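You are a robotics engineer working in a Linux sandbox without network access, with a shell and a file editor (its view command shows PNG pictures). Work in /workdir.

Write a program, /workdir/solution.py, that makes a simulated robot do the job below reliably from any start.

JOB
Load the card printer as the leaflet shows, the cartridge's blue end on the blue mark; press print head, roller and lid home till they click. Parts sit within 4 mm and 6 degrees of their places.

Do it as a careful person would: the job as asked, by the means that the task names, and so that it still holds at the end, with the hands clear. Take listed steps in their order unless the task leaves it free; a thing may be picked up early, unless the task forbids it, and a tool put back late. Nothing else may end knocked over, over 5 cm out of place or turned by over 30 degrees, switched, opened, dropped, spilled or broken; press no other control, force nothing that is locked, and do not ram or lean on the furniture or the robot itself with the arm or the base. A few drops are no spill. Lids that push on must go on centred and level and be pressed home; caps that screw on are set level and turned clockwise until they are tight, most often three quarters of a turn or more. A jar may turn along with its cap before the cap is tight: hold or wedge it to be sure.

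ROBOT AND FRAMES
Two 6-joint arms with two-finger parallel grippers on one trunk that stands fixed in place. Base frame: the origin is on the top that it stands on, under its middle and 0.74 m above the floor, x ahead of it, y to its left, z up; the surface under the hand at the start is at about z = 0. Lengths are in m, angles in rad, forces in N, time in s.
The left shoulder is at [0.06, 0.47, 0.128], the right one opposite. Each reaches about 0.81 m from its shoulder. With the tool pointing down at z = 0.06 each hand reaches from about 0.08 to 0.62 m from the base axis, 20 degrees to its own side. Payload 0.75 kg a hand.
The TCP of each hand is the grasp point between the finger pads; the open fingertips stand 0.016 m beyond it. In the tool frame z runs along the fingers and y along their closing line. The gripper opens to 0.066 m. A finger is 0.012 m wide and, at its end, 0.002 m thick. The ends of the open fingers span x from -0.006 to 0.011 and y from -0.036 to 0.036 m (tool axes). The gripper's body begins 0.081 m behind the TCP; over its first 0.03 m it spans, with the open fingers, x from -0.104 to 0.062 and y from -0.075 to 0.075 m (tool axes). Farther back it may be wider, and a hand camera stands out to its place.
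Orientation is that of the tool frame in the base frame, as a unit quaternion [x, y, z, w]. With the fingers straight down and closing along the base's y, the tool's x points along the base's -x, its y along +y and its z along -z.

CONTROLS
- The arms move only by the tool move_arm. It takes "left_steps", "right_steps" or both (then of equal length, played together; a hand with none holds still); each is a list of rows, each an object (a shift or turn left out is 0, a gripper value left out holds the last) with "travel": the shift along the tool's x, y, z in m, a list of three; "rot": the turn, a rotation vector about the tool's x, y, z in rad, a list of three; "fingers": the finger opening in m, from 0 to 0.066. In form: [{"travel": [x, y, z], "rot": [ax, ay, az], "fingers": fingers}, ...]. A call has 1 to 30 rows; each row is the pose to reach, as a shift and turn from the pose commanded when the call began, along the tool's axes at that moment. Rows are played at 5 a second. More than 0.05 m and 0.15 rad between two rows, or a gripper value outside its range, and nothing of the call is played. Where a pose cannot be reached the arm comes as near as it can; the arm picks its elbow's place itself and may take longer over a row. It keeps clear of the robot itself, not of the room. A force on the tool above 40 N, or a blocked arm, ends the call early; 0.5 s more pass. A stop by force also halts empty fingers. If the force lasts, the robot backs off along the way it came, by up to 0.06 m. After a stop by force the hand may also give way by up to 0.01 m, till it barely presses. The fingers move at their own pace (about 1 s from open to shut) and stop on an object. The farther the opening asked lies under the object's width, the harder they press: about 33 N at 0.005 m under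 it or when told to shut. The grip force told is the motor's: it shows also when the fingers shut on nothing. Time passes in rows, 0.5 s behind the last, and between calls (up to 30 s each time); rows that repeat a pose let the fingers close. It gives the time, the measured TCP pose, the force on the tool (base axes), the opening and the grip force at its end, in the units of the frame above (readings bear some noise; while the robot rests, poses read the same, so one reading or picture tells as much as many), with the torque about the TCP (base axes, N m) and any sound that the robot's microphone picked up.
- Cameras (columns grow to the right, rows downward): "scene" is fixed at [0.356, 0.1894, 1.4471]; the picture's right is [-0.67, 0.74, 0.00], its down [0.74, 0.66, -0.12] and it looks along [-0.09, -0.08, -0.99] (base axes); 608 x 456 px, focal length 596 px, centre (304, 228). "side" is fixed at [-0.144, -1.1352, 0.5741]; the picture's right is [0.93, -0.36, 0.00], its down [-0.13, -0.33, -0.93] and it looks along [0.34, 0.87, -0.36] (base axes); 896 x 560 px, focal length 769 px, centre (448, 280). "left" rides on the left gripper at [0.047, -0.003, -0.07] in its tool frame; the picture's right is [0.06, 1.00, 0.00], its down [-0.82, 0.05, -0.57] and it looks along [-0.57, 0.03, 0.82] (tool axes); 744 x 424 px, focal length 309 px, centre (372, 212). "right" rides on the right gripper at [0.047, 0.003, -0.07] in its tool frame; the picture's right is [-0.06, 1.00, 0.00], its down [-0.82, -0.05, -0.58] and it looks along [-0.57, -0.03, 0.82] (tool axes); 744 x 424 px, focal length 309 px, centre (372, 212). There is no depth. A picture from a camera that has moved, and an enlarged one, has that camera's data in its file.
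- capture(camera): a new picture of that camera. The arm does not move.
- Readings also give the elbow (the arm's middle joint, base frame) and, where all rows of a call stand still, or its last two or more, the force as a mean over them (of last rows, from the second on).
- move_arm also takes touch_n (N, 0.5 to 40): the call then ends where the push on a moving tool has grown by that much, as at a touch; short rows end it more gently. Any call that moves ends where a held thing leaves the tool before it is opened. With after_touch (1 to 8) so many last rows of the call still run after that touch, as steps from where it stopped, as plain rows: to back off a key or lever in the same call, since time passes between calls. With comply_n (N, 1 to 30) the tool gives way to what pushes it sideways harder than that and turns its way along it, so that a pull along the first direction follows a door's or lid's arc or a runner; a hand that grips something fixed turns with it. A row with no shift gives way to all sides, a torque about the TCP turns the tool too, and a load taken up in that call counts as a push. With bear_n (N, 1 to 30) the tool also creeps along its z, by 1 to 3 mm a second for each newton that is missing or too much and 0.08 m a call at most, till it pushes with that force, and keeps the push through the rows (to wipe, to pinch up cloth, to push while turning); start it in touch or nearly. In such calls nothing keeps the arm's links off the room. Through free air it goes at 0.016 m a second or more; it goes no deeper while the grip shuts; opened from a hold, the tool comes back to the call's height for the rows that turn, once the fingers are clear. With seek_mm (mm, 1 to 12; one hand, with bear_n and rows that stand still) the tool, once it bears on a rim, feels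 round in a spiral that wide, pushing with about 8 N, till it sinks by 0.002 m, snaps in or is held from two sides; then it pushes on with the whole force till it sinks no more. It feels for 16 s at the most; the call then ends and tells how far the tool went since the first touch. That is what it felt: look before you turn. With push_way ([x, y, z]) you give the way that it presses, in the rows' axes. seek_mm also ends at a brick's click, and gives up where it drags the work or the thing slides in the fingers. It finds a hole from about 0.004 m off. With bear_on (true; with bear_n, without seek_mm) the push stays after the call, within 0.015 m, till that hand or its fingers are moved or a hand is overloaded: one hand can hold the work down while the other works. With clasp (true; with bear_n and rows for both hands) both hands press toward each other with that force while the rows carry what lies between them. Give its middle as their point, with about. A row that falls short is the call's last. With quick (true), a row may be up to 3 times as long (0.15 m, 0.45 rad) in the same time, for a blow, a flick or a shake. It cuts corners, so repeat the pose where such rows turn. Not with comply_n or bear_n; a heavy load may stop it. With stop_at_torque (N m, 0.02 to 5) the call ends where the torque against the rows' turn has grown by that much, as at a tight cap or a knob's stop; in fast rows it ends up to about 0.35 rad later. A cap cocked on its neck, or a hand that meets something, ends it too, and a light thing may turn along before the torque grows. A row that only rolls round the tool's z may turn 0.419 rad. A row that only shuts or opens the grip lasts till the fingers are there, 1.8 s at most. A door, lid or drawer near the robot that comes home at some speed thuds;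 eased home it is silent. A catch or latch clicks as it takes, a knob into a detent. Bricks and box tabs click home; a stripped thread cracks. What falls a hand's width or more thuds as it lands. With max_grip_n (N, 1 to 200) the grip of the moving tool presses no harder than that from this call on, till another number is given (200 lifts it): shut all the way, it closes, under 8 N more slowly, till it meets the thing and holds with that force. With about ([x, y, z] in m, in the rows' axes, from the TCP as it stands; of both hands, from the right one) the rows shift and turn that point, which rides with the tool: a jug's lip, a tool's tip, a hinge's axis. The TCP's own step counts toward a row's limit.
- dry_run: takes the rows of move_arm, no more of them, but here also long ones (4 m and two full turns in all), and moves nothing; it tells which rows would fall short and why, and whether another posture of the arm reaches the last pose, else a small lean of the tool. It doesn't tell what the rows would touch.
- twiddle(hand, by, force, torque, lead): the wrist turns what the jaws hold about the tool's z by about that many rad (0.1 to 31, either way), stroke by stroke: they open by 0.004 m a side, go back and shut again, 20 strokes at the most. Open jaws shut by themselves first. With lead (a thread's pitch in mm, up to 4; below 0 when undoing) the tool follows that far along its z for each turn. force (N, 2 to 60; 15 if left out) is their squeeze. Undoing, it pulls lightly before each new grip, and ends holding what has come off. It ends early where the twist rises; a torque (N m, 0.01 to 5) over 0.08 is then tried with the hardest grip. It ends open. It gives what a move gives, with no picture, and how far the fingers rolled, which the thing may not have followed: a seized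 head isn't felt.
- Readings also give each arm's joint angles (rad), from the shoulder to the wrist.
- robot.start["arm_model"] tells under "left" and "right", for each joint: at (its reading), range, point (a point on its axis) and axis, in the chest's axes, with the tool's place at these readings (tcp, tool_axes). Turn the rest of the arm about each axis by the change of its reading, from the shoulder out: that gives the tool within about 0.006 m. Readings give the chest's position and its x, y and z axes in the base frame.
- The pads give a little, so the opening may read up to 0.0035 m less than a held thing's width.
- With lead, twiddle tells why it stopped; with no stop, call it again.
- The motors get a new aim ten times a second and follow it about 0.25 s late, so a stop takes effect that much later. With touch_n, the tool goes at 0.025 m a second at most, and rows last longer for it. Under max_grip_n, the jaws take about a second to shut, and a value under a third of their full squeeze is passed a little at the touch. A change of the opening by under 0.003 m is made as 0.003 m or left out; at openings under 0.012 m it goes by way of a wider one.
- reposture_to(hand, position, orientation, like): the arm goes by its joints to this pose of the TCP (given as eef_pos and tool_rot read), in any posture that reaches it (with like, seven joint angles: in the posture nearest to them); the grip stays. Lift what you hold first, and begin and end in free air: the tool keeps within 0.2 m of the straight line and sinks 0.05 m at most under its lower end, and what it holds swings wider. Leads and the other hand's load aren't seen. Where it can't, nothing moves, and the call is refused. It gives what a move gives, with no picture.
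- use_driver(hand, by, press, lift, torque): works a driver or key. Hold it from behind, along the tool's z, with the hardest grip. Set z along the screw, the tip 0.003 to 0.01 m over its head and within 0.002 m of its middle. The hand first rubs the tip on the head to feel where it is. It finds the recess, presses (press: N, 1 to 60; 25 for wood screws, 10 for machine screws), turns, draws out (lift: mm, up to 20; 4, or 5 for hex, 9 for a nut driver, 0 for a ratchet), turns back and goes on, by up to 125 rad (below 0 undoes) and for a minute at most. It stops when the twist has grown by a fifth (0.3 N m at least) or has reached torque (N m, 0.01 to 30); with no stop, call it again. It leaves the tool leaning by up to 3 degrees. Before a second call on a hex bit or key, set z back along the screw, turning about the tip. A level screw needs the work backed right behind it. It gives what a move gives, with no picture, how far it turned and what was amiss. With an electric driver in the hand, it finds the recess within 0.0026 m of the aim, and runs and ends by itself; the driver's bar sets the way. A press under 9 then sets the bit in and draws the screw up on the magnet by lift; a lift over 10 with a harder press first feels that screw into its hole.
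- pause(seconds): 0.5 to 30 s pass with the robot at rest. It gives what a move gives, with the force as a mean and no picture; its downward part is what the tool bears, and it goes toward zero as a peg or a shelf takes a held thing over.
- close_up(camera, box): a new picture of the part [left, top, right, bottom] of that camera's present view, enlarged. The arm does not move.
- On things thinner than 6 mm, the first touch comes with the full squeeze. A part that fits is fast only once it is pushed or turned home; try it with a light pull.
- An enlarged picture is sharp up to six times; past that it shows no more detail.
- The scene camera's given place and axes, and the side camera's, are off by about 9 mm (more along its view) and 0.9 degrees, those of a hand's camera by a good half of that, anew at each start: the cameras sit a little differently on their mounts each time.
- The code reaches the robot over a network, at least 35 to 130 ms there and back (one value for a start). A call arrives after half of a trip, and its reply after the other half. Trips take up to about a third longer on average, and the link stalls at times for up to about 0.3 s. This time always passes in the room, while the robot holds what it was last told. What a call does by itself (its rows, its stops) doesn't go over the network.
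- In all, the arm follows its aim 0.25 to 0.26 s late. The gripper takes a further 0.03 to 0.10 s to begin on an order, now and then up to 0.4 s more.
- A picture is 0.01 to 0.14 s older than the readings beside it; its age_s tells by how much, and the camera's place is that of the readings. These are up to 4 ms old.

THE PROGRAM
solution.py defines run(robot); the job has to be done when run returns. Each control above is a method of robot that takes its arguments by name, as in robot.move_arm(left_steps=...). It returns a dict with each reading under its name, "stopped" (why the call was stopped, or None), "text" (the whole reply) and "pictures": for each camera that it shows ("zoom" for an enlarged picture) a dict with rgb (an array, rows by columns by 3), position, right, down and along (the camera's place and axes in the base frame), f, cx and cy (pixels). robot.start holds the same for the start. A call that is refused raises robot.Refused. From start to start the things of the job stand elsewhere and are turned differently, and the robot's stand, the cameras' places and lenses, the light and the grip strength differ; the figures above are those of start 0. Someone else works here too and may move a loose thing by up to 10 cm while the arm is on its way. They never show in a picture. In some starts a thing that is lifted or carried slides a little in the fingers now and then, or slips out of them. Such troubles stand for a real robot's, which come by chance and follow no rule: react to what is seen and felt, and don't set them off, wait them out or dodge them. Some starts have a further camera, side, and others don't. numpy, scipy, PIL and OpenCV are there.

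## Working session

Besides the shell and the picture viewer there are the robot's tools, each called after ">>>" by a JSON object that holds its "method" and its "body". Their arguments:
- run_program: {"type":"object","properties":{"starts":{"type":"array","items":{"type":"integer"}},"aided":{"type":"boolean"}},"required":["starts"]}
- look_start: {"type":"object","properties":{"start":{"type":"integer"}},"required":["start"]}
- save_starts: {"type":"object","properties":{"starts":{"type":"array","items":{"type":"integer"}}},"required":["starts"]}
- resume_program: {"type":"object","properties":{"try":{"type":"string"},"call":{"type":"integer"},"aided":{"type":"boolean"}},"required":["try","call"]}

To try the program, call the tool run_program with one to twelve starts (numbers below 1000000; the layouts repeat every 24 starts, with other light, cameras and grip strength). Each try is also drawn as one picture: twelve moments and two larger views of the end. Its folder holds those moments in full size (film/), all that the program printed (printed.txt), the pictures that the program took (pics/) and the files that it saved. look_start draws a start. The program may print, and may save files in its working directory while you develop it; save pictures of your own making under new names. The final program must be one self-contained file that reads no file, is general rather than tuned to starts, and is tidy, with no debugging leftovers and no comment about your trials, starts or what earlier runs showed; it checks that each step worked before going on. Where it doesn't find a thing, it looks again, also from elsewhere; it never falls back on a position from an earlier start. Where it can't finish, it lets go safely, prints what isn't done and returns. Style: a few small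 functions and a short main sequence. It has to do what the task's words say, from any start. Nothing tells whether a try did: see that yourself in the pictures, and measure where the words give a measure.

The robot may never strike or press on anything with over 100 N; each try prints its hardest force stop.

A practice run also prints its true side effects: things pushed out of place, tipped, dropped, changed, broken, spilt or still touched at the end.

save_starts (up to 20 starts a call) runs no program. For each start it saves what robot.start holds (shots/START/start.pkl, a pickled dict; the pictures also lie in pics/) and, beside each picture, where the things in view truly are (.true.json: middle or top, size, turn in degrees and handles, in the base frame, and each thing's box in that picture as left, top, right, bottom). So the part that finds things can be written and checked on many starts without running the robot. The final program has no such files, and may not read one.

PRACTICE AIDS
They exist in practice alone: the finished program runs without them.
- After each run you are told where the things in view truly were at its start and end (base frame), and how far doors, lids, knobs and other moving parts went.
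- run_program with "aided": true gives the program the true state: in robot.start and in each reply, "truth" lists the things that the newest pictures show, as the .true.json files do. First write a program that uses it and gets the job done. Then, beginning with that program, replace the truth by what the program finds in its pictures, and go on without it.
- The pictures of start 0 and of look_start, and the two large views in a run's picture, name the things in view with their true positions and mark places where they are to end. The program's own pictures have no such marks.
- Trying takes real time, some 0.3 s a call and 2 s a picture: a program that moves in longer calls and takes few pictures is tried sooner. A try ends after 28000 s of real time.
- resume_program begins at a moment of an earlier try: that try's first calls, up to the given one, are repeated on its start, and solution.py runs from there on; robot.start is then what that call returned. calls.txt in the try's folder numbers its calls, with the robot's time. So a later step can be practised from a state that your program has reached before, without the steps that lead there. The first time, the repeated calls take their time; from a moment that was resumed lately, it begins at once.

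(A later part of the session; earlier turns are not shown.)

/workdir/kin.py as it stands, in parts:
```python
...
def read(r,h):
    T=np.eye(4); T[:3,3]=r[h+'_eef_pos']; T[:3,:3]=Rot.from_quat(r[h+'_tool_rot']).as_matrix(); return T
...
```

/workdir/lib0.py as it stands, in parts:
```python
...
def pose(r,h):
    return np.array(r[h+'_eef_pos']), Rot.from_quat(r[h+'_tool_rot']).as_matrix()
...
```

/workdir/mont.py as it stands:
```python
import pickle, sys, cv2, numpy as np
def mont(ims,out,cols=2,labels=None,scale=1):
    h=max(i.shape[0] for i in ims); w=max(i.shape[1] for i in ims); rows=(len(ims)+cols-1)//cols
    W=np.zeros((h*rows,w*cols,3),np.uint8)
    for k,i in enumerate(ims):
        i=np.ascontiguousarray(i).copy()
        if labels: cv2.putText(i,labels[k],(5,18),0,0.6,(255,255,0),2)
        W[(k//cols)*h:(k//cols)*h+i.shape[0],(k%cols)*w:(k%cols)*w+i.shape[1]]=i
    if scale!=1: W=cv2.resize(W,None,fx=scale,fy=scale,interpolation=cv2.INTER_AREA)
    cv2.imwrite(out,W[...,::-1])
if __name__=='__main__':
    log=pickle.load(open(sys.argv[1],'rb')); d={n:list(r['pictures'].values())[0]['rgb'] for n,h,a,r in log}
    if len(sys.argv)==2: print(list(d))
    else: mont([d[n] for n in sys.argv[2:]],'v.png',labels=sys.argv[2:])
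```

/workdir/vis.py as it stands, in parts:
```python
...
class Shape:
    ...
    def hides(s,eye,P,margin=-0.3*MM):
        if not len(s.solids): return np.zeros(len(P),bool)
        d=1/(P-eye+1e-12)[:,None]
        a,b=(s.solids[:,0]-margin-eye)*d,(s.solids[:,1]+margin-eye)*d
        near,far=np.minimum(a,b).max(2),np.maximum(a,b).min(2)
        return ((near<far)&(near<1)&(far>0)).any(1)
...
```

View /workdir/v.png

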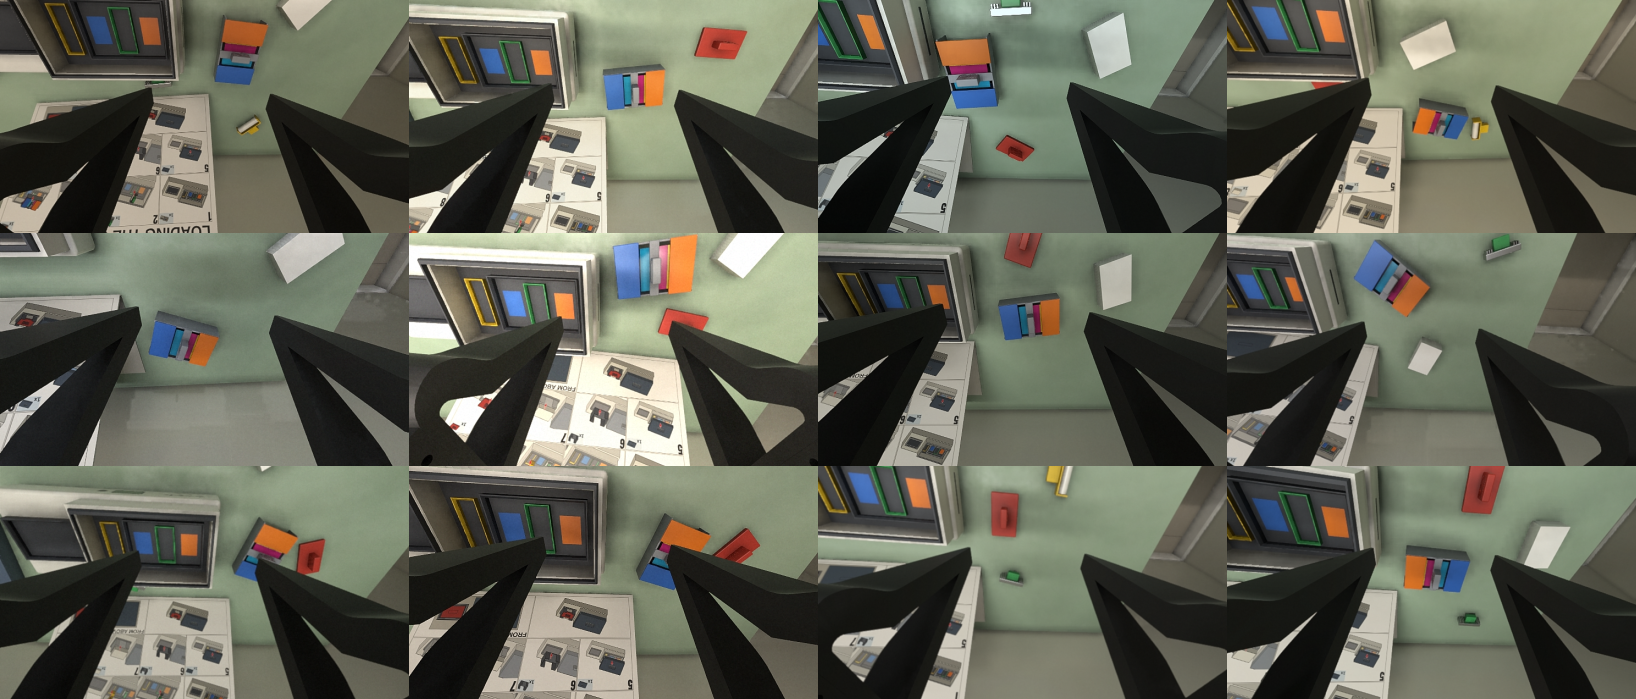

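```bash
mkdir -p /workdir/src; cd /workdir; cat > src/a_geometry.py <<'E'
"""Load the card printer: print head, roller, cartridge, lid, hopper, card pack, weight."""
import itertools

import cv2
import numpy as np
from numpy.linalg import inv, norm
from scipy.spatial.transform import Rotation

MM, DEG = 1e-3, np.pi / 180
EYE = np.eye(4)


# ---------------------------------------------------------------- poses and kinematics

def shift(x=0., y=0., z=0.):
    T = np.eye(4)
    T[:3, 3] = x, y, z
    return T


def turn(axis, angle):
    i, j = (axis + 1) % 3, (axis + 2) % 3
    T = np.eye(4)
    T[i, i] = T[j, j] = np.cos(angle)
    T[j, i] = np.sin(angle)
    T[i, j] = -T[j, i]
    return T


def twist(x):
    T = shift(*x[:3])
    T[:3, :3] = Rotation.from_rotvec(x[3:]).as_matrix()
    return T


def untwist(T):
    return np.r_[T[:3, 3], Rotation.from_matrix(T[:3, :3]).as_rotvec()]


def gap(A, B):
    """Shift and turn, in base axes, that take pose A to pose B."""
    return np.r_[B[:3, 3] - A[:3, 3], untwist(B @ inv(A))[3:]]


def moved(T, x):
    return shift(*T[:3, 3]) @ twist(x) @ shift(*-T[:3, 3]) @ T


def apply(T, points):
    return points @ T[:3, :3].T + T[:3, 3]


def unit(v):
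    return v / (norm(v, axis=-1, keepdims=True) + 1e-12)


SIDE = {'left': 1, 'right': -1}
DOWN = turn(1, np.pi)
FLANGE = shift(0.1997) @ turn(1, np.pi / 2)
LOWEST = np.array([-1.5, -1.75, 0.4, -2.9, 0.2, -2.95])
HIGHEST = np.array([2.2, 1.17, 2.9, 2.9, 2.14, 2.95])


def links(side, q):
    steps = (shift(0.06, 0.47 * side, 0.128) @ turn(2, -side * q[0]), turn(1, q[1]),
             shift(0.06, 0, 0.3) @ turn(1, q[2] - np.pi / 2), shift(0.2) @ turn(0, -side * q[3]),
             shift(0.1) @ turn(1, q[4]), turn(0, -side * q[5]), FLANGE)
    return list(itertools.accumulate(steps, np.matmul))


def tool_pose(side, q):
    return links(side, q)[-1]


def jacobian(side, q):
    frames = links(side, q)
    axes = np.array([F[:3, k] * (1 if k == 1 else -side) for F, k in zip(frames, (2, 1, 1, 0, 1, 0))])
    return np.vstack([np.cross(axes, [frames[-1][:3, 3] - F[:3, 3] for F in frames[:6]]).T, axes.T])


def joint_angles(side, T):
    """The elbow-up posture for tool pose T; a stretched arm if T is too far."""
    F = T @ inv(FLANGE)
    x, y, z = F[:3, 3] - [0.06, 0.47 * side, 0.128]
    upper, crook = np.hypot(0.06, 0.3), np.arctan2(0.06, 0.3)
    bend = np.arccos(np.clip((x * x + y * y + z * z - upper ** 2 - 0.09) / (0.6 * upper), -1, 1))
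    waist, elbow = np.arctan2(y, x), bend + crook
    shoulder = np.arctan2(np.hypot(x, y), z) - np.arctan2(0.3 * np.sin(bend), upper + 0.3 * np.cos(bend)) - crook
    M = (turn(2, waist) @ turn(1, shoulder + elbow - np.pi / 2)).T[:3, :3] @ F[:3, :3]
    return np.array([-side * waist, shoulder, elbow, -side * np.arctan2(M[1, 0], -M[2, 0]),
                     np.arccos(np.clip(M[0, 0], -1, 1)), -side * np.arctan2(M[0, 1], M[0, 2])])
E
cat > src/b_shapes.py <<'E'
# ---------------------------------------------------------------- what the things look like

# Bounds on log(red / green), log(green / blue) and log(brightness / the table's), after white balance.
COLOURS = {
    'table': ((-0.30, -0.05), (0.03, 0.28), (-0.9, 0.6)),
    'green': ((-3.0, -0.42), (0.18, 3.0), (-3, 3)),
    'yellow': ((-0.08, 0.33), (0.55, 4.0), (-3, 3)),
    'orange': ((0.32, 0.95), (0.38, 4.0), (-3, 3)),
    'red': ((0.45, 3.0), (-0.15, 0.36), (-3, 3)),
    'blue': ((-1.2, -0.2), (-2.0, -0.3), (-3, 3)),
    'slate': ((-0.36, -0.05), (-0.34, -0.08), (-1.5, 0.15)),
    'white': ((-0.05, 0.12), (-0.1, 0.14), (-0.25, 3)),
    'grey': ((-0.09, 0.12), (-0.14, 0.08), (-1.6, 0.5)),
    'dark': ((-0.12, 0.12), (-0.16, 0.10), (-3, -0.3)),
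}
ANY, BEHIND = len(COLOURS), len(COLOURS) + 1
TINT = {name: i for i, name in enumerate(COLOURS)} | {None: ANY}


def span(half, middle=0):
    return middle - half, middle + half


class Shape:
    """A thing as coloured boxes, with points every `pitch` along its edges. Sizes are given in mm."""

    def __init__(self, pitch):
        self.pitch, self.edges = pitch, np.zeros((0, 14))
        self.boxes, self.tints = np.zeros((0, 2, 3)), []

    def edge(self, a, b, faces=(0, 0, 1, 0, 0, 1), radius=0, weight=1):
        a, b = np.array(a, float), np.array(b, float)
        n = max(1, round(norm(b - a) / self.pitch))
        points = a + (0.04 + 0.92 * (np.arange(n)[:, None] + 0.5) / n) * (b - a)
        rest = np.tile(np.r_[unit(b - a), faces, radius * MM, weight], (n, 1))
        self.edges = np.vstack([self.edges, np.hstack([points * MM, rest])])

    def rectangle(self, x, y, z, weight=1):
        corners = [(x[0], y[0], z), (x[1], y[0], z), (x[1], y[1], z), (x[0], y[1], z)]
        for i in range(4):
            self.edge(corners[i - 1], corners[i], weight=weight)

    def box(self, x, y, z, colour=None):
        self.boxes = np.concatenate([self.boxes, np.sort([x, y, z]).T[None] * MM])
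        self.tints.append(TINT[colour])

    def block(self, x, y, z, colour=None, radius=0, joined='', weight=1):
        """A box with its edges, but for those of the faces in `joined` (x, y, z: low; X, Y, Z: high)."""
        self.box(x, y, z, colour)
        ends, axes = np.sort([x, y, z]), np.eye(3)
        for k, a, b in itertools.product(range(3), (0, 1), (0, 1)):
            i, j = (k + 1) % 3, (k + 2) % 3
            if 'xyzXYZ'[i + 3 * a] not in joined and 'xyzXYZ'[j + 3 * b] not in joined:
                p = axes[i] * ends[i, a] + axes[j] * ends[j, b]
                faces = np.r_[axes[i] * (2 * a - 1), axes[j] * (2 * b - 1)]
                self.edge(p + axes[k] * ends[k, 0], p + axes[k] * ends[k, 1], faces, radius, weight)

    def walls(self, y, hx, hy, thick, z, colour):
        for g in (-1, 1):
            self.box((g * hx, g * (hx + thick)), span(hy + thick, y), z, colour)
            self.box(span(hx + thick), (y + g * hy, y + g * (hy + thick)), z, colour)

    def socket(self, y, hx, hy, z, thick, colour):
        """A low frame with a bevel inside; z holds the heights of its foot, bevel and top."""
        self.walls(y, hx, hy, thick, z[:2], colour)
        self.walls(y, hx + thick - 1, hy + thick - 1, 1, z[1:], colour)
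        for grow, height, weight in ((0, z[0], 1), (0, z[1], 0.5), (thick, z[0], 1), (thick, z[2], 1)):
            self.rectangle(span(hx + grow), span(hy + grow, y), height, weight)

    def outline(self, eye):
        """Edge points as seen from `eye`: on the rounded edge, on the sharp one, direction, weight."""
        sharp, along, n1, n2 = (self.edges[:, i:i + 3] for i in (0, 3, 6, 9))
        radius, weight = self.edges[:, 12:13], self.edges[:, 13]
        sight = unit(eye - sharp)
        a, b = (n1 * sight).sum(1), (n2 * sight).sum(1)
        out = unit(np.cross(along, sight))
        out = np.where((a * b < 0)[:, None], out * np.sign((out * (n1 + n2)).sum(1))[:, None], unit(n1 + n2))
        crease = np.where(a * b < 0, 1, np.clip(1 - radius[:, 0] / (2 * MM), 0, 1))
        return sharp + radius * (out - n1 - n2), sharp, along, weight * crease * (np.maximum(a, b) > 0)

    def cast(self, eye, points, grow=0.):
        """For rays from `eye`: where each first meets a box (1 is at its point), and that box's colour."""
        slope = 1 / (points - eye + 1e-12)
        near, far = -np.inf, np.inf
        for k in range(3):
            a = (self.boxes[:, 0, k] - grow - eye[k]) * slope[:, k:k + 1]
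            b = (self.boxes[:, 1, k] + grow - eye[k]) * slope[:, k:k + 1]
            near, far = np.maximum(near, np.minimum(a, b)), np.minimum(far, np.maximum(a, b))
        near = np.where((near < far) & (far > 0), near, np.inf)
        first = near.min(1)
        return first, np.where(np.isinf(first), BEHIND, np.array(self.tints)[near.argmin(1)])


FLOOR, BAY, HEAD_Y, ROLLER_Y, TRAY_Y = 60.6, 65, 85, -3, -110


def printer_shape():
    s = Shape(7)
    s.block(span(75), span(175), (2, 60), 'white', 8, weight=0.3)
    s.block(span(68), span(104, BAY), (60, 98), joined='z')
    s.boxes, s.tints = s.boxes[:1], s.tints[:1]
    s.walls(BAY, 56, 92, 12, (60, 98), 'white')
    s.walls(BAY, 58, 94, 4, (98, 105), 'dark')
    s.box(span(56), span(92, BAY), (60, FLOOR), 'dark')
    s.box(span(32), span(48, TRAY_Y), (60, FLOOR), 'dark')
    for hx, hy, z in ((58, 94, 98), (58, 94, 105), (64, 100, 98)):
        s.rectangle(span(hx), span(hy, BAY), z, 0.5)
    for y, colour in ((HEAD_Y - 40, 'blue'), (HEAD_Y + 40, 'orange')):
        s.box(span(20), span(14, y), (60, FLOOR + 0.3), colour)
        s.rectangle(span(20), span(14, y), FLOOR + 0.3, 3)
    s.socket(HEAD_Y, 30.5, 12.5, (FLOOR, 64.7, 67.5), 3, 'green')
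    s.socket(ROLLER_Y, 33.5, 10.5, (FLOOR, 64.7, 67.5), 3, 'yellow')
    s.socket(HEAD_Y, 38.6, 60.6, (FLOOR, 67.5, 72), 3, 'dark')
    s.socket(TRAY_Y, 31.6, 47.6, (60.2, 66, 72), 3, 'dark')
    return s


def head_shape():
    s = Shape(2.5)
    s.block(span(12), span(30), (0, 9), None, 0.5)
    s.block(span(6), span(14), (7, 29), 'green', 2, 'z', 2)
    for y in (-27, -23, -19, 19, 23, 27):
        s.block(span(10), span(0.8, y), (9, 14.2), joined='z', weight=0.3)
    return s


def roller_shape():
    s = Shape(2.5)
    s.block(span(10), span(33), (21, 24), 'yellow', 0.8)
    s.block(span(6), span(14), (22, 44), 'yellow', 2, 'z')
    for g in (-1, 1):
        s.block(span(10), (30 * g, 33 * g), (0, 21), 'yellow', 0.8, 'Z')
        s.box(span(6 + 2 * g), span(30), span(6 - 2 * g, 10))
        for k in (-1, 1):
            s.edge((8.3 * g, -29, 10 + 8.3 * k), (8.3 * g, 29, 10 + 8.3 * k), (g, 0, 0, 0, 0, k), 8.3, 0.4)
    return s


def cartridge_shape():
    s = Shape(4)
    for g, colour in ((-1, 'blue'), (1, 'orange')):
        s.block((35 * g, 38 * g), span(60), (0, 38), None, 0.8, weight=0.6)
        s.block(span(38), (22 * g, 58 * g), (38, 41), colour, 0.8)
    s.block(span(38), span(7), (38, 41), 'grey', 0.8)
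    s.block(span(17), span(6), (39, 62), 'grey', 2, 'z')
    s.box(span(35), span(52), (12, 35))
    return s


def plate_shape(x, y, thick, radius, tab, top, colour, pitch):
    s = Shape(pitch)
    s.block(span(x), span(y), (0, thick), colour, radius)
    if tab:
        s.block(span(6), span(tab), (thick - 2, top), colour, 2, 'z')
    return s


def hopper_shape():
    s = Shape(4)
    s.block(span(31), span(47), (0, 3), 'grey', joined='yY')
    for g, k in itertools.product((-1, 1), (-1, 1)):
        s.block((28 * k, 31 * k), (22 * g, 47 * g), (0, 50), 'grey', joined='yY'[g > 0] + 'Z')
        s.block((30.3 * k, 31 * k), (22 * g, 47 * g), (50, 56), 'grey', joined='Xx'[k > 0] + 'z')
    for g in (-1, 1):
        s.block(span(31), (44 * g, 47 * g), (0, 50), 'grey', joined='Yy'[g > 0] + 'Z')
        s.block(span(31), (46.3 * g, 47 * g), (50, 56), 'grey', joined='Yy'[g > 0] + 'z')
        s.edge((-28, 44 * g, 3), (28, 44 * g, 3))
    return s


def leaflet_shape():
    s = Shape(12)
    s.block(span(148), span(210), (-2, 0), 'white', joined='z')
    return s


SHAPES = {'printer': printer_shape(), 'head': head_shape(), 'roller': roller_shape(), 'cartridge': cartridge_shape(),
          'lid': plate_shape(68, 104, 32, 0.1, 30, 56, 'slate', 6), 'hopper': hopper_shape(),
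          'pack': plate_shape(27, 43, 30, 0.4, 0, 0, 'white', 4),
          'weight': plate_shape(26, 42, 10, 1.5, 18, 34, 'red', 4), 'leaflet': leaflet_shape()}
E
cat > src/c_vision.py <<'E'
# ---------------------------------------------------------------- finding things in pictures

FINGER = MM * np.array([(x, y, z) for z, xs, ys in ((16, (-6, 11), (0, 2.5)), (-40, (-26, 29), (1, 20)),
                                                    (-52, (-28, 31), (1, 23))) for x in xs for y in ys])


def table_colour(rgb, fallback):
    r, g, b = pixels = rgb[::3, ::3].reshape(-1, 3).T.astype(float)
    green = (g > 1.035 * r) & (g < 1.3 * r) & (g > 1.1 * b) & (g < 1.4 * b) & (g > 70) & (g < 245)
    return np.median(pixels[:, green], axis=1) if green.mean() > 0.06 else fallback


class View:
    """One picture with its camera's pose, made ready for matching. `free` marks what nothing hides."""

    def __init__(self, rgb, f, centre, pose, table, free=None):
        self.rgb, self.f, self.centre, self.pose, self.table = rgb, f, np.array(centre), pose, table
        self.free = np.ones(rgb.shape[:2], np.uint8) if free is None else free
        smooth = cv2.GaussianBlur(rgb.astype(np.float32), (0, 0), 0.7)
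        self.tone = np.sqrt(smooth / 255 + 0.02)
        gains = np.array([0.87, 1, 0.89]) * table[1] / table
        r, g, b = np.log(np.where(smooth.min(2, keepdims=True) > 235, 255, smooth * gains) + 10).transpose(2, 0, 1)
        cues = (r - g, g - b, (r + g + b) / 3 - np.log(0.92 * table[1] + 10))
        self.colours = np.ones((BEHIND + 1,) + g.shape, np.float32)
        for layer, bounds in zip(self.colours, COLOURS.values()):
            for cue, (low, high), soft in zip(cues, bounds, (0.07, 0.07, 0.25)):
                layer *= np.clip(0.7 + np.minimum(cue - low, high - cue) / soft, 0, 1)
        self.smaller = {}

    def pixels(self, points):
        return self.centre + self.f * points[..., :2] / np.maximum(points[..., 2:], 1e-3)

    def rays(self, uv):
        return np.concatenate([(uv - self.centre) / self.f, np.ones_like(uv[..., :1])], -1)

    def at(self, uv):
        h, w = self.free.shape
        return np.round(uv[..., 1]).astype(int).clip(0, h - 1), np.round(uv[..., 0]).astype(int).clip(0, w - 1)

    def shows(self, uv):
        return (uv > 2).all(-1) & (uv < np.array(self.free.shape[::-1]) - 3).all(-1) & (self.free[self.at(uv)] > 0)

    def blank(self, points, grow=3):
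        """Mark the outline of these points (camera frame) as hidden."""
        hull = cv2.convexHull(self.pixels(points).clip(-9000, 9000).astype(np.int32))
        cv2.fillConvexPoly(self.free, hull, 0)
        cv2.polylines(self.free, [hull], True, 0, 2 * grow)

    def shrunk(self, k):
        """This view at 1/k of its size, with a map of edges for each of eight directions."""
        if k not in self.smaller:
            h, w = np.array(self.free.shape) // k
            rgb, free = (cv2.resize(a[:h * k, :w * k], (w, h), interpolation=cv2.INTER_AREA)
                         for a in (self.rgb, self.free))
            small = self.smaller[k] = View(rgb, self.f / k, (self.centre + 0.5) / k - 0.5, self.pose, self.table, free)
            gx, gy = cv2.Sobel(small.tone, -1, 1, 0) / 4, cv2.Sobel(small.tone, -1, 0, 1) / 4
            slopes = [norm(gx * np.cos(a) + gy * np.sin(a), axis=2) for a in np.arange(8) * np.pi / 8]
            clear = [(slopes[i] - slopes[i - 4] - 0.01).clip(0).astype(np.float32) for i in range(8)]
            small.edges = [cv2.GaussianBlur(cv2.dilate(g / (g + 0.04), np.ones((3, 3))), (0, 0), 0.8) for g in clear]
        return self.smaller[k]


def seen_edges(shape, view, M, others=(), whole=False):
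    """The shape's edge points that show at pose M (camera frame): points, pixels, normals, weights."""
    eye = inv(M)[:3, 3]
    points, sharp, along, weight = shape.outline(eye)
    ahead = apply(M, points)
    uv = view.pixels(ahead)
    k = np.flatnonzero((weight > 0) & (ahead[:, 2] > 0.02) & (whole | view.shows(uv)))
    k = k[shape.cast(eye, sharp[k], -0.25 * MM)[0] > 1]
    for other, B in others:
        k = k[other.cast(inv(B)[:3, 3], apply(inv(B), ahead[k]), MM)[0] > 1]
    step = unit(view.pixels(apply(M, points[k] + along[k] * MM)) - uv[k])
    return points[k], uv[k], step[:, ::-1] * [-1, 1], weight[k]


def tints_at(shape, view, M, uv):
    return shape.cast(inv(M)[:3, 3], apply(inv(M), view.rays(uv)))[1]


def edge_candidates(shape, view, M, uv, normal, reach):
    """Across each edge point: the offsets (pixels) of the likeliest edges in the picture, and how likely they are."""
    steps = np.arange(-reach - 2, reach + 3)
    line = uv[:, None] + steps[:, None] * normal[:, None]
    beside = normal[:, None, ::-1] * [2, -2]
    tone = sum(cv2.remap(view.tone, (line + k * beside).astype(np.float32), None, cv2.INTER_LINEAR,
                         borderMode=cv2.BORDER_REPLICATE) for k in (-1, 0, 1)) / 3
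    slope = norm(tone[:, 2:] - tone[:, :-2], axis=2)
    before, here, after = slope[:, :-2], slope[:, 1:-1], slope[:, 2:]
    peak = (here >= before) & (here > after)
    offsets = steps[2:-2] + peak * 0.5 * (after - before) / np.maximum(2 * here - before - after, 1e-6)
    a, b = (tints_at(shape, view, M, uv + k * normal)[:, None] for k in (-2, 2))
    rows, columns = view.at(line)
    like_a, like_b = view.colours[a, rows, columns], view.colours[b, rows, columns]
    side_a = np.where((a >= ANY) & (b < ANY), 1 - 0.8 * like_b[:, :-4], like_a[:, :-4])
    side_b = np.where((b >= ANY) & (a < ANY), 1 - 0.8 * like_a[:, 4:], like_b[:, 4:])
    likely = peak * ((here - 0.012) / (here + 0.03)).clip(0) * (0.35 + 0.65 * side_a) * (0.35 + 0.65 * side_b)
    best = np.argsort(-likely, axis=1)[:, :5]
    return np.take_along_axis(offsets, best, 1), np.take_along_axis(likely, best, 1), np.where(a == b, 0.5, 1)[:, 0]


def fit(shape, view, M, sigma, others=(), prior=None, reaches=(10, 4, 3)):
    """Lay the shape's edges on the picture's. Gives the pose (camera frame), a score and the pose's information.

    `sigma` says how far the pose may be from `prior` (or M), as shift and turn in the shape's own axes.
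    """
    prior, stiff = M if prior is None else prior, np.diag(1 / np.array(sigma, float) ** 2)
    random = np.random.default_rng(0)
    for reach in reaches:
        points, uv, normal, weight = seen_edges(shape, view, M, others)
        if len(points) < 12:
            return M, 0., stiff
        offsets, likely, worth = edge_candidates(shape, view, M, uv, normal, reach)
        weight = weight * worth
        ahead = apply(M, points)
        push = np.c_[normal, -(normal * ahead[:, :2]).sum(1) / ahead[:, 2]] * view.f / ahead[:, 2:] @ M[:3, :3]
        J, away = np.c_[push, np.cross(points, push)], untwist(inv(prior) @ M)
        weight *= min(1, 60 / weight.sum())
        spread = np.linalg.cholesky(inv(J.T @ J / len(J) * 6 / (0.45 * reach) ** 2 + stiff))
        x = random.normal(size=(40 if reach > 3 else 1, 6)) @ spread.T
        x[0] = 0
        for blur in np.r_[np.geomspace(max(0.25 * reach, 0.8), 0.8, 7), 0.8]:
            match = likely * np.exp(-0.5 * ((offsets - (x @ J.T)[..., None]) / blur) ** 2)
            share = weight[:, None] * match / (match.sum(2, keepdims=True) + 0.15) / blur ** 2
            H = (J.T * share.sum(2)[:, None]) @ J + stiff
            x = np.linalg.solve(H, ((share * offsets).sum(2) @ J - stiff @ away)[..., None])[..., 0]
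        best = np.argmax(np.log(match.sum(2) + 0.15) @ weight - 0.5 * ((x + away) ** 2) @ stiff.diagonal())
        M = M @ twist(x[best])
    return M, match[best].max(1) @ weight / weight.sum(), H[best]


def slide(shape, view, M, radius, others=(), behind='table'):
    """Slide the shape's picture at pose M by up to `radius` (m at its distance): the best score and pixel shift."""
    size = norm(np.ptp(shape.boxes.reshape(-1, 3), axis=0)) * view.f / max(M[2, 3], 0.05)
    k = max(1, int(size / 70))
    small = view.shrunk(k)
    _, uv, normal, weight = (a[::1 + len(shape.edges) // 500] for a in seen_edges(shape, small, M, others, True))
    if len(uv) < 12:
        return -1., np.zeros(2)
    spots = np.vstack([uv + s * normal for s in (-2.5, 2.5)] + [uv[::2] + s * normal[::2] for s in (-7, 7)])
    tints = tints_at(shape, small, M, spots)
    tints[tints == BEHIND] = TINT[behind]
    bins = np.round(np.arctan2(normal[:, 1], normal[:, 0]) / np.pi * 8).astype(int) % 8
    r = int(radius * small.f / M[2, 3]) + 1
    layers = [(small.edges[b], uv[bins == b], weight[bins == b] / weight.sum(), 0.3) for b in set(bins)]
    groups = set(tints) - {ANY}
    layers += [(small.colours[t], spots[tints == t], np.full((tints == t).sum(), 1 / (tints == t).sum() / len(groups)),
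                0.5 if t == TINT[behind] else 0.25) for t in groups]
    low = np.floor(spots.min(0)).astype(int) - r - 1
    extent = tuple(int(v) for v in np.ceil(spots.max(0)).astype(int) + r + 2 - low)
    if max(extent) > 1200:
        return -1., np.zeros(2)
    window = np.float32([[1, 0, -low[0]], [0, 1, -low[1]]])
    free = cv2.warpAffine(small.free, window, extent) > 0
    total = 0
    for layer, where, share, unseen in layers:
        layer = np.where(free, cv2.warpAffine(layer, window, extent), np.float32(unseen))
        for (u, v), s in zip(np.round(where).astype(int) - low - r, share.astype(np.float32)):
            total = total + s * layer[v:v + 2 * r + 1, u:u + 2 * r + 1]
    v, u = np.unravel_index(total.argmax(), total.shape)
    return total[v, u] / 2, k * np.array([u - r, v - r], float)


def search(shape, view, guesses, radius, sigma, others=(), behind='table', keep=3):
    """The best match near any of the guessed poses (base frame), sliding them on their level.

    Gives its score, its pose and the pose's information.
    """
    back, found = inv(view.pose), []
    middle = shape.boxes.reshape(-1, 3).mean(0)
    others = [(other, back @ T) for other, T in others]
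    for T in guesses:
        score, by = slide(shape, view, back @ T, radius, others, behind)
        here = apply(T, middle)
        ray = view.pose[:3, :3] @ view.rays(view.pixels(apply(back, here)) + by)
        if ray[2] < -0.1:
            there = view.pose[:3, 3] + ray * (here[2] - view.pose[2, 3]) / ray[2]
            found.append((score, shift(*there - here) @ T))
    best = (0., guesses[0], np.zeros((6, 6)))
    for _, T in sorted(found, key=lambda item: -item[0])[:keep]:
        size = norm(np.ptp(shape.boxes.reshape(-1, 3), axis=0)) * view.f / norm((back @ T)[:3, 3])
        reach = int(np.clip(size / 18, 4, 14))
        M, edges, information = fit(shape, view, back @ T, sigma, others, reaches=(reach, reach, 4, 3))
        score = 0.5 * edges + 0.5 * slide(shape, view, M, 0, others, behind)[0]
        if score > best[0]:
            best = (score, view.pose @ M, information)
    return best
E
cat > build.py <<'E'
import glob,sys
parts=sorted(glob.glob('/workdir/src/[a-z]_*.py'))
open('/workdir/core.py','w').write('\n\n'.join(open(p).read() for p in parts))
E
cat > dev.py <<'E'
import pickle, json, time, os
os.system('python3 /workdir/build.py')
from core import *
from mont import mont
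np.set_printoptions(precision=2,suppress=True,linewidth=200)
U=np.r_[[1e3]*3,[1/DEG]*3]
def rd(r,h):
    T=shift(*r[h+'_eef_pos']); T[:3,:3]=Rotation.from_quat(r[h+'_tool_rot']).as_matrix(); return T
def mkview(pic,r=None,h=None):
    T=shift(*pic['position']); u,_,vt=np.linalg.svd(np.array([pic['right'],pic['down'],pic['along']]).T); T[:3,:3]=u@vt
    v=View(pic['rgb'],pic['f'],(pic['cx']-.5,pic['cy']-.5),T,table_colour(pic['rgb'],np.array([136.,148,122])))
    if h:
        v.tool=rd(r,h); v.h=h; v.r=r
        for g in (-1,1): v.blank(apply(inv(T)@v.tool,(FINGER+[0,r[h+'_width']/2,0])*[1,g,1]),int(v.f/30))
    return v
def load(f): return {n:mkview(list(r['pictures'].values())[0],a,h) for n,h,a,r in pickle.load(open(f,'rb'))}
NAME={'ribbon cartridge':'cartridge','card hopper':'hopper','blank card pack':'pack','card weight':'weight','print head':'head','cleaning roller':'roller','printer lid':'lid','card printer':'printer','card printer leaflet':'leaflet'}
def truth(things):
    out={}
    for t in things:
        n=NAME[t['name']]; y=t['yaw']*DEG
        out[n]=shift(*t['centre'])@(turn(2,y)@turn(1,np.pi/2) if t['tilt']>45 else turn(2,y+(0 if n in('head','roller') else np.pi/2)))@shift(z=-t['size'][2]/2)
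    return out
def draw(name,v,T,im=None,z=1,col=(255,0,255),others=()):
    if im is None: im=cv2.resize((255*(v.rgb/255.)**.7).astype(np.uint8),None,fx=z,fy=z,interpolation=cv2.INTER_CUBIC)
    P,uv,n,w=seen_edges(SHAPES.get(name,name) if isinstance(name,str) else name,v,inv(v.pose)@T,others)
    for p in (uv+.5)*z-.5: cv2.circle(im,tuple(int(x) for x in p*16),14,col,-1,cv2.LINE_AA,4)
    return im
E
cat > t1.py <<'E'
from dev import *
V=load('parts1.pkl'); TR=truth(json.load(open('shots/1/pics/000_scene.true.json'))['things']); out={}
for n,v in V.items():
    k=n.split('_')[0]; k={'cart':'cartridge','bay':'printer','tray':'printer'}.get(k,k); t=time.time()
    sc,T,H=search(SHAPES[k],v,[moved(TR[k],[0,0,.003,0,0,a*DEG]) for a in (-4,3)],.03,[.02]*3+[.05]*3); out[n]=(k,T)
    print(f'{n:14s} {sc:.2f}',gap(TR[k],T)*U,np.sqrt(np.diag(inv(H)))*U,f'{time.time()-t:.1f}s')
pickle.dump(out,open('t1.pkl','wb'))
E
python3 t1.py
```

```text
head_-7        0.62 [ -3.78 -10.06   4.23  -2.17  -1.58   1.19] [0.5  0.22 0.08 0.23 0.67 0.78] 0.1s
head_-7_z      0.60 [ -2.75 -10.04   1.5   -0.38  -3.07   0.52] [0.23 0.12 0.03 0.08 0.25 0.35] 0.1s
head_-52       0.65 [-4.47 -9.08  5.2  -3.32  0.01 -0.47] [0.47 0.16 0.15 0.32 0.84 0.65] 0.1s
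head_-52_z     0.62 [-4.7  -7.97  5.8  -0.26 -0.85  0.06] [0.18 0.05 0.08 0.11 0.27 0.2 ] 0.1s
head_-97       0.67 [-3.97 -8.94  2.65 -1.1   0.65 -1.63] [0.47 0.11 0.21 0.33 1.04 0.6 ] 0.1s
head_-97_z     0.66 [-3.15 -7.25  5.03  0.06 -1.26 -0.06] [0.15 0.03 0.08 0.12 0.29 0.19] 0.1s
head_38        0.64 [ -4.18 -10.58   5.16  -4.82  -0.42  -0.27] [0.39 0.11 0.16 0.29 0.42 0.63] 0.1s
head_38_z      0.52 [ -4.11 -10.4    4.67  -4.37  -1.19  -0.23] [0.18 0.06 0.07 0.13 0.14 0.32] 0.1s
head_83        0.70 [ -3.16 -10.53   4.81  -4.66  -0.96   0.44] [0.33 0.12 0.16 0.4  0.38 0.81] 0.1s
head_83_z      0.61 [ -3.31 -10.54   4.91  -4.22  -0.99   0.17] [0.12 0.04 0.06 0.14 0.13 0.3 ] 0.1s
roller_-40     0.66 [-6.36 -9.71  3.57 -1.42 -1.11  0.79] [0.39 0.14 0.13 0.32 0.64 0.84] 0.1s
roller_-40_z   0.56 [-5.9  -9.93  4.29 -0.31  0.69  0.56] [0.13 0.05 0.06 0.13 0.24 0.31] 0.1s
roller_-85     0.59 [-5.43 -9.59 -1.14 -4.82 -6.46  0.85] [0.49 0.17 0.13 0.2  0.51 0.57] 0.1s
roller_-85_z   0.51 [-5.62 -9.44 -1.02 -4.38 -6.51  0.88] [0.21 0.07 0.05 0.08 0.17 0.22] 0.1s
roller_-130    0.60 [-5.73 -9.43 -2.49 -3.52 -5.39  0.55] [0.59 0.33 0.14 0.24 0.66 0.58] 0.1s
roller_-130_z  0.56 [-5.93 -7.84  2.03  0.12 -0.76  0.58] [0.36 0.14 0.03 0.08 0.18 0.22] 0.1s
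roller_5       0.65 [-8.1  -9.25  3.46 -0.81 -0.48  1.03] [0.45 0.1  0.16 0.22 0.96 0.59] 0.1s
roller_5_z     0.50 [-1.51 -6.65 -5.5  -1.71  1.75  0.28] [0.23 0.11 0.08 0.2  0.36 0.58] 0.1s
pack_18        0.56 [ -1.48 -11.64   4.77  -1.28  -1.61   0.32] [0.19 0.24 0.29 0.73 0.46 0.32] 0.1s
pack_18_z      0.59 [ -1.55 -11.74   4.77  -1.5   -1.46   0.15] [0.1  0.12 0.14 0.37 0.24 0.16] 0.0s
pack_-72       0.62 [ 0.88 -7.4   5.29 -0.39 -1.55  0.08] [0.32 0.22 0.35 0.42 0.74 0.21] 0.1s
pack_-72_z     0.64 [ 0.87 -7.34  5.31 -0.41 -1.55  0.14] [0.16 0.11 0.18 0.22 0.38 0.11] 0.0s
weight_0       0.79 [ 3.19 -0.89  4.45  0.15 -0.    0.15] [0.22 0.11 0.39 0.46 0.51 0.3 ] 0.1s
weight_0_z     0.74 [ 3.15 -0.89  4.6   0.28 -0.25  0.21] [0.12 0.06 0.2  0.23 0.26 0.15] 0.1s
weight_-45     0.82 [ 4.13  0.98  2.34  0.25 -1.98  0.01] [0.19 0.16 0.45 0.55 0.52 0.26] 0.1s
weight_-45_z   0.74 [ 3.63  1.2   3.32  1.11 -0.63  0.17] [0.11 0.08 0.23 0.28 0.26 0.14] 0.1s
weight_-90     0.76 [ 4.21  2.73  2.98  2.43 -1.87  0.14] [0.12 0.27 0.49 0.53 0.41 0.22] 0.1s
weight_-90_z   0.74 [ 4.23  1.66  2.12  3.46 -1.84  0.38] [0.06 0.14 0.27 0.28 0.21 0.11] 0.0s
cart_7         0.70 [ 2.92 -5.89  6.17 -0.48 -1.17  0.61] [0.37 0.3  0.54 0.41 0.4  0.2 ] 0.1s
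cart_7_z       0.70 [ 2.9  -5.81  6.15 -0.38 -1.04  0.71] [0.18 0.15 0.26 0.22 0.2  0.1 ] 0.1s
cart_-40       0.70 [ 3.32 -2.61  6.45  0.66 -1.3   0.79] [0.31 0.34 0.48 0.39 0.4  0.18] 0.1s
cart_-40_z     0.70 [ 3.58 -2.8   5.91  0.01 -1.35  0.6 ] [0.16 0.17 0.24 0.21 0.21 0.09] 0.1s
cart_-83       0.64 [ 5.58 -0.45  3.9   0.73 -1.77  0.56] [0.37 0.43 0.49 0.37 0.54 0.24] 0.1s
cart_-83_z     0.67 [ 5.63 -0.17  4.22  0.92 -1.87  0.65] [0.17 0.2  0.23 0.18 0.26 0.11] 0.1s
bay_0          0.55 [  0.13 -12.49   6.99  -1.45  -0.61   1.16] [0.43 0.28 0.44 0.27 0.29 0.13] 0.2s
bay_0_z        0.54 [ -0.25 -12.44   6.88  -1.31  -0.38   1.02] [0.33 0.26 0.41 0.26 0.17 0.13] 0.2s
bay_-45        0.57 [ 1.55 -9.99  7.16 -1.96 -1.    0.24] [0.57 0.48 0.45 0.36 0.42 0.19] 0.2s
bay_-45_z      0.57 [ 2.36 -8.98  5.94 -0.76 -1.03  0.79] [0.34 0.3  0.25 0.22 0.22 0.12] 0.2s
bay_-90        0.61 [ 6.17 -6.51  3.67 -0.05 -1.66  0.79] [0.72 0.38 0.39 0.21 0.58 0.11] 0.2s
bay_-90_z      0.54 [ 6.11 -6.58  3.54 -0.11 -1.67  0.76] [0.42 0.24 0.25 0.16 0.32 0.08] 0.2s
hopper_50      0.57 [ 8.69 -6.69  5.74 -0.48 -2.9   0.26] [0.23 0.21 0.46 0.34 0.34 0.21] 0.1s
hopper_50_z    0.57 [ 8.52 -6.8   6.94 -0.78 -3.13  0.06] [0.12 0.11 0.22 0.18 0.16 0.11] 0.1s
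hopper_95      0.55 [ 11.71 -10.46   4.26  -0.95  -2.48   0.08] [0.18 0.22 0.43 0.33 0.29 0.17] 0.1s
hopper_95_z    0.57 [ 11.71 -10.45   4.74  -1.1   -2.55   0.03] [0.09 0.11 0.21 0.16 0.14 0.09] 0.1s
hopper_140     0.62 [14.63 -9.42  2.45 -1.15 -2.15 -0.14] [0.17 0.22 0.37 0.25 0.26 0.18] 0.1s
hopper_140_z   0.62 [14.65 -9.58  3.29 -1.44 -1.99  0.01] [0.09 0.15 0.2  0.15 0.13 0.09] 0.1s
hopper_5       0.56 [ 7.2  -1.26  7.62 -0.99 -3.49 -0.04] [0.18 0.25 0.45 0.4  0.32 0.19] 0.1s
hopper_5_z     0.57 [ 7.21 -1.22  8.12 -0.95 -3.31 -0.02] [0.09 0.13 0.22 0.17 0.16 0.09] 0.1s
lid_-11        0.60 [ -0.96 -14.     7.11  -3.33  -0.72  -0.95] [0.24 0.26 0.46 0.38 0.31 0.17] 0.1s
lid_-11_z      0.62 [ -1.02 -14.02   7.32  -3.23  -0.57  -0.93] [0.15 0.17 0.29 0.25 0.18 0.11] 0.1s
lid_34         0.60 [ -3.27 -18.47   1.75  -3.28  -0.48  -1.36] [0.24 0.24 0.67 0.46 0.39 0.16] 0.1s
lid_34_z       0.61 [ -3.61 -18.73   2.39  -3.27  -0.66  -1.02] [0.15 0.16 0.41 0.29 0.23 0.12] 0.1s
lid_79         0.67 [ -1.83 -20.06   0.23  -3.87   0.02  -1.25] [0.2  0.2  0.43 0.26 0.44 0.13] 0.1s
lid_79_z       0.70 [ -1.89 -20.44  -0.05  -3.05   0.38  -1.17] [0.11 0.46 0.29 0.27 0.24 0.08] 0.1s
tray_0         0.49 [ 9.02 -9.21  6.27 -2.86 -5.49 -1.1 ] [0.33 0.28 0.36 0.15 0.26 0.08] 0.1s
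tray_0_z       0.41 [ 8.36 -7.35  3.59 -2.21 -3.08 -0.58] [0.34 0.19 0.35 0.18 0.2  0.09] 0.1s
tray_45        0.51 [  8.35 -12.54   0.73  -2.13  -2.71  -0.27] [0.67 0.33 0.4  0.2  0.56 0.13] 0.1s
tray_45_z      0.44 [  8.48 -13.97   1.44  -2.71  -2.77  -0.56] [0.45 0.22 0.21 0.14 0.29 0.13] 0.1s
tray_90        0.59 [ 10.41 -15.74  -1.55  -2.16  -1.75  -0.2 ] [0.6  0.47 0.4  0.16 0.5  0.1 ] 0.2s
tray_90_z      0.37 [ 10.77 -29.2    1.59  -1.89  -1.62  -0.44] [0.43 0.31 0.35 0.17 0.3  0.1 ] 0.1s
```

```bash
cd /workdir; cat > t2.py <<'E'
from dev import *
V=load('parts1.pkl'); o=pickle.load(open('t1.pkl','rb'))
def crop(n,x,y,w=260,h=170,z=3): return draw(o[n][0],V[n],o[n][1],z=z)[y*z:(y+h)*z,x*z:(x+w)*z]
mont([crop('bay_0_z',430,30),crop('tray_0_z',420,0),crop('roller_-85_z',290,0),crop('roller_-130_z',190,20)],'v.png')
E
python3 t2.py
```

```text
(no output)
```

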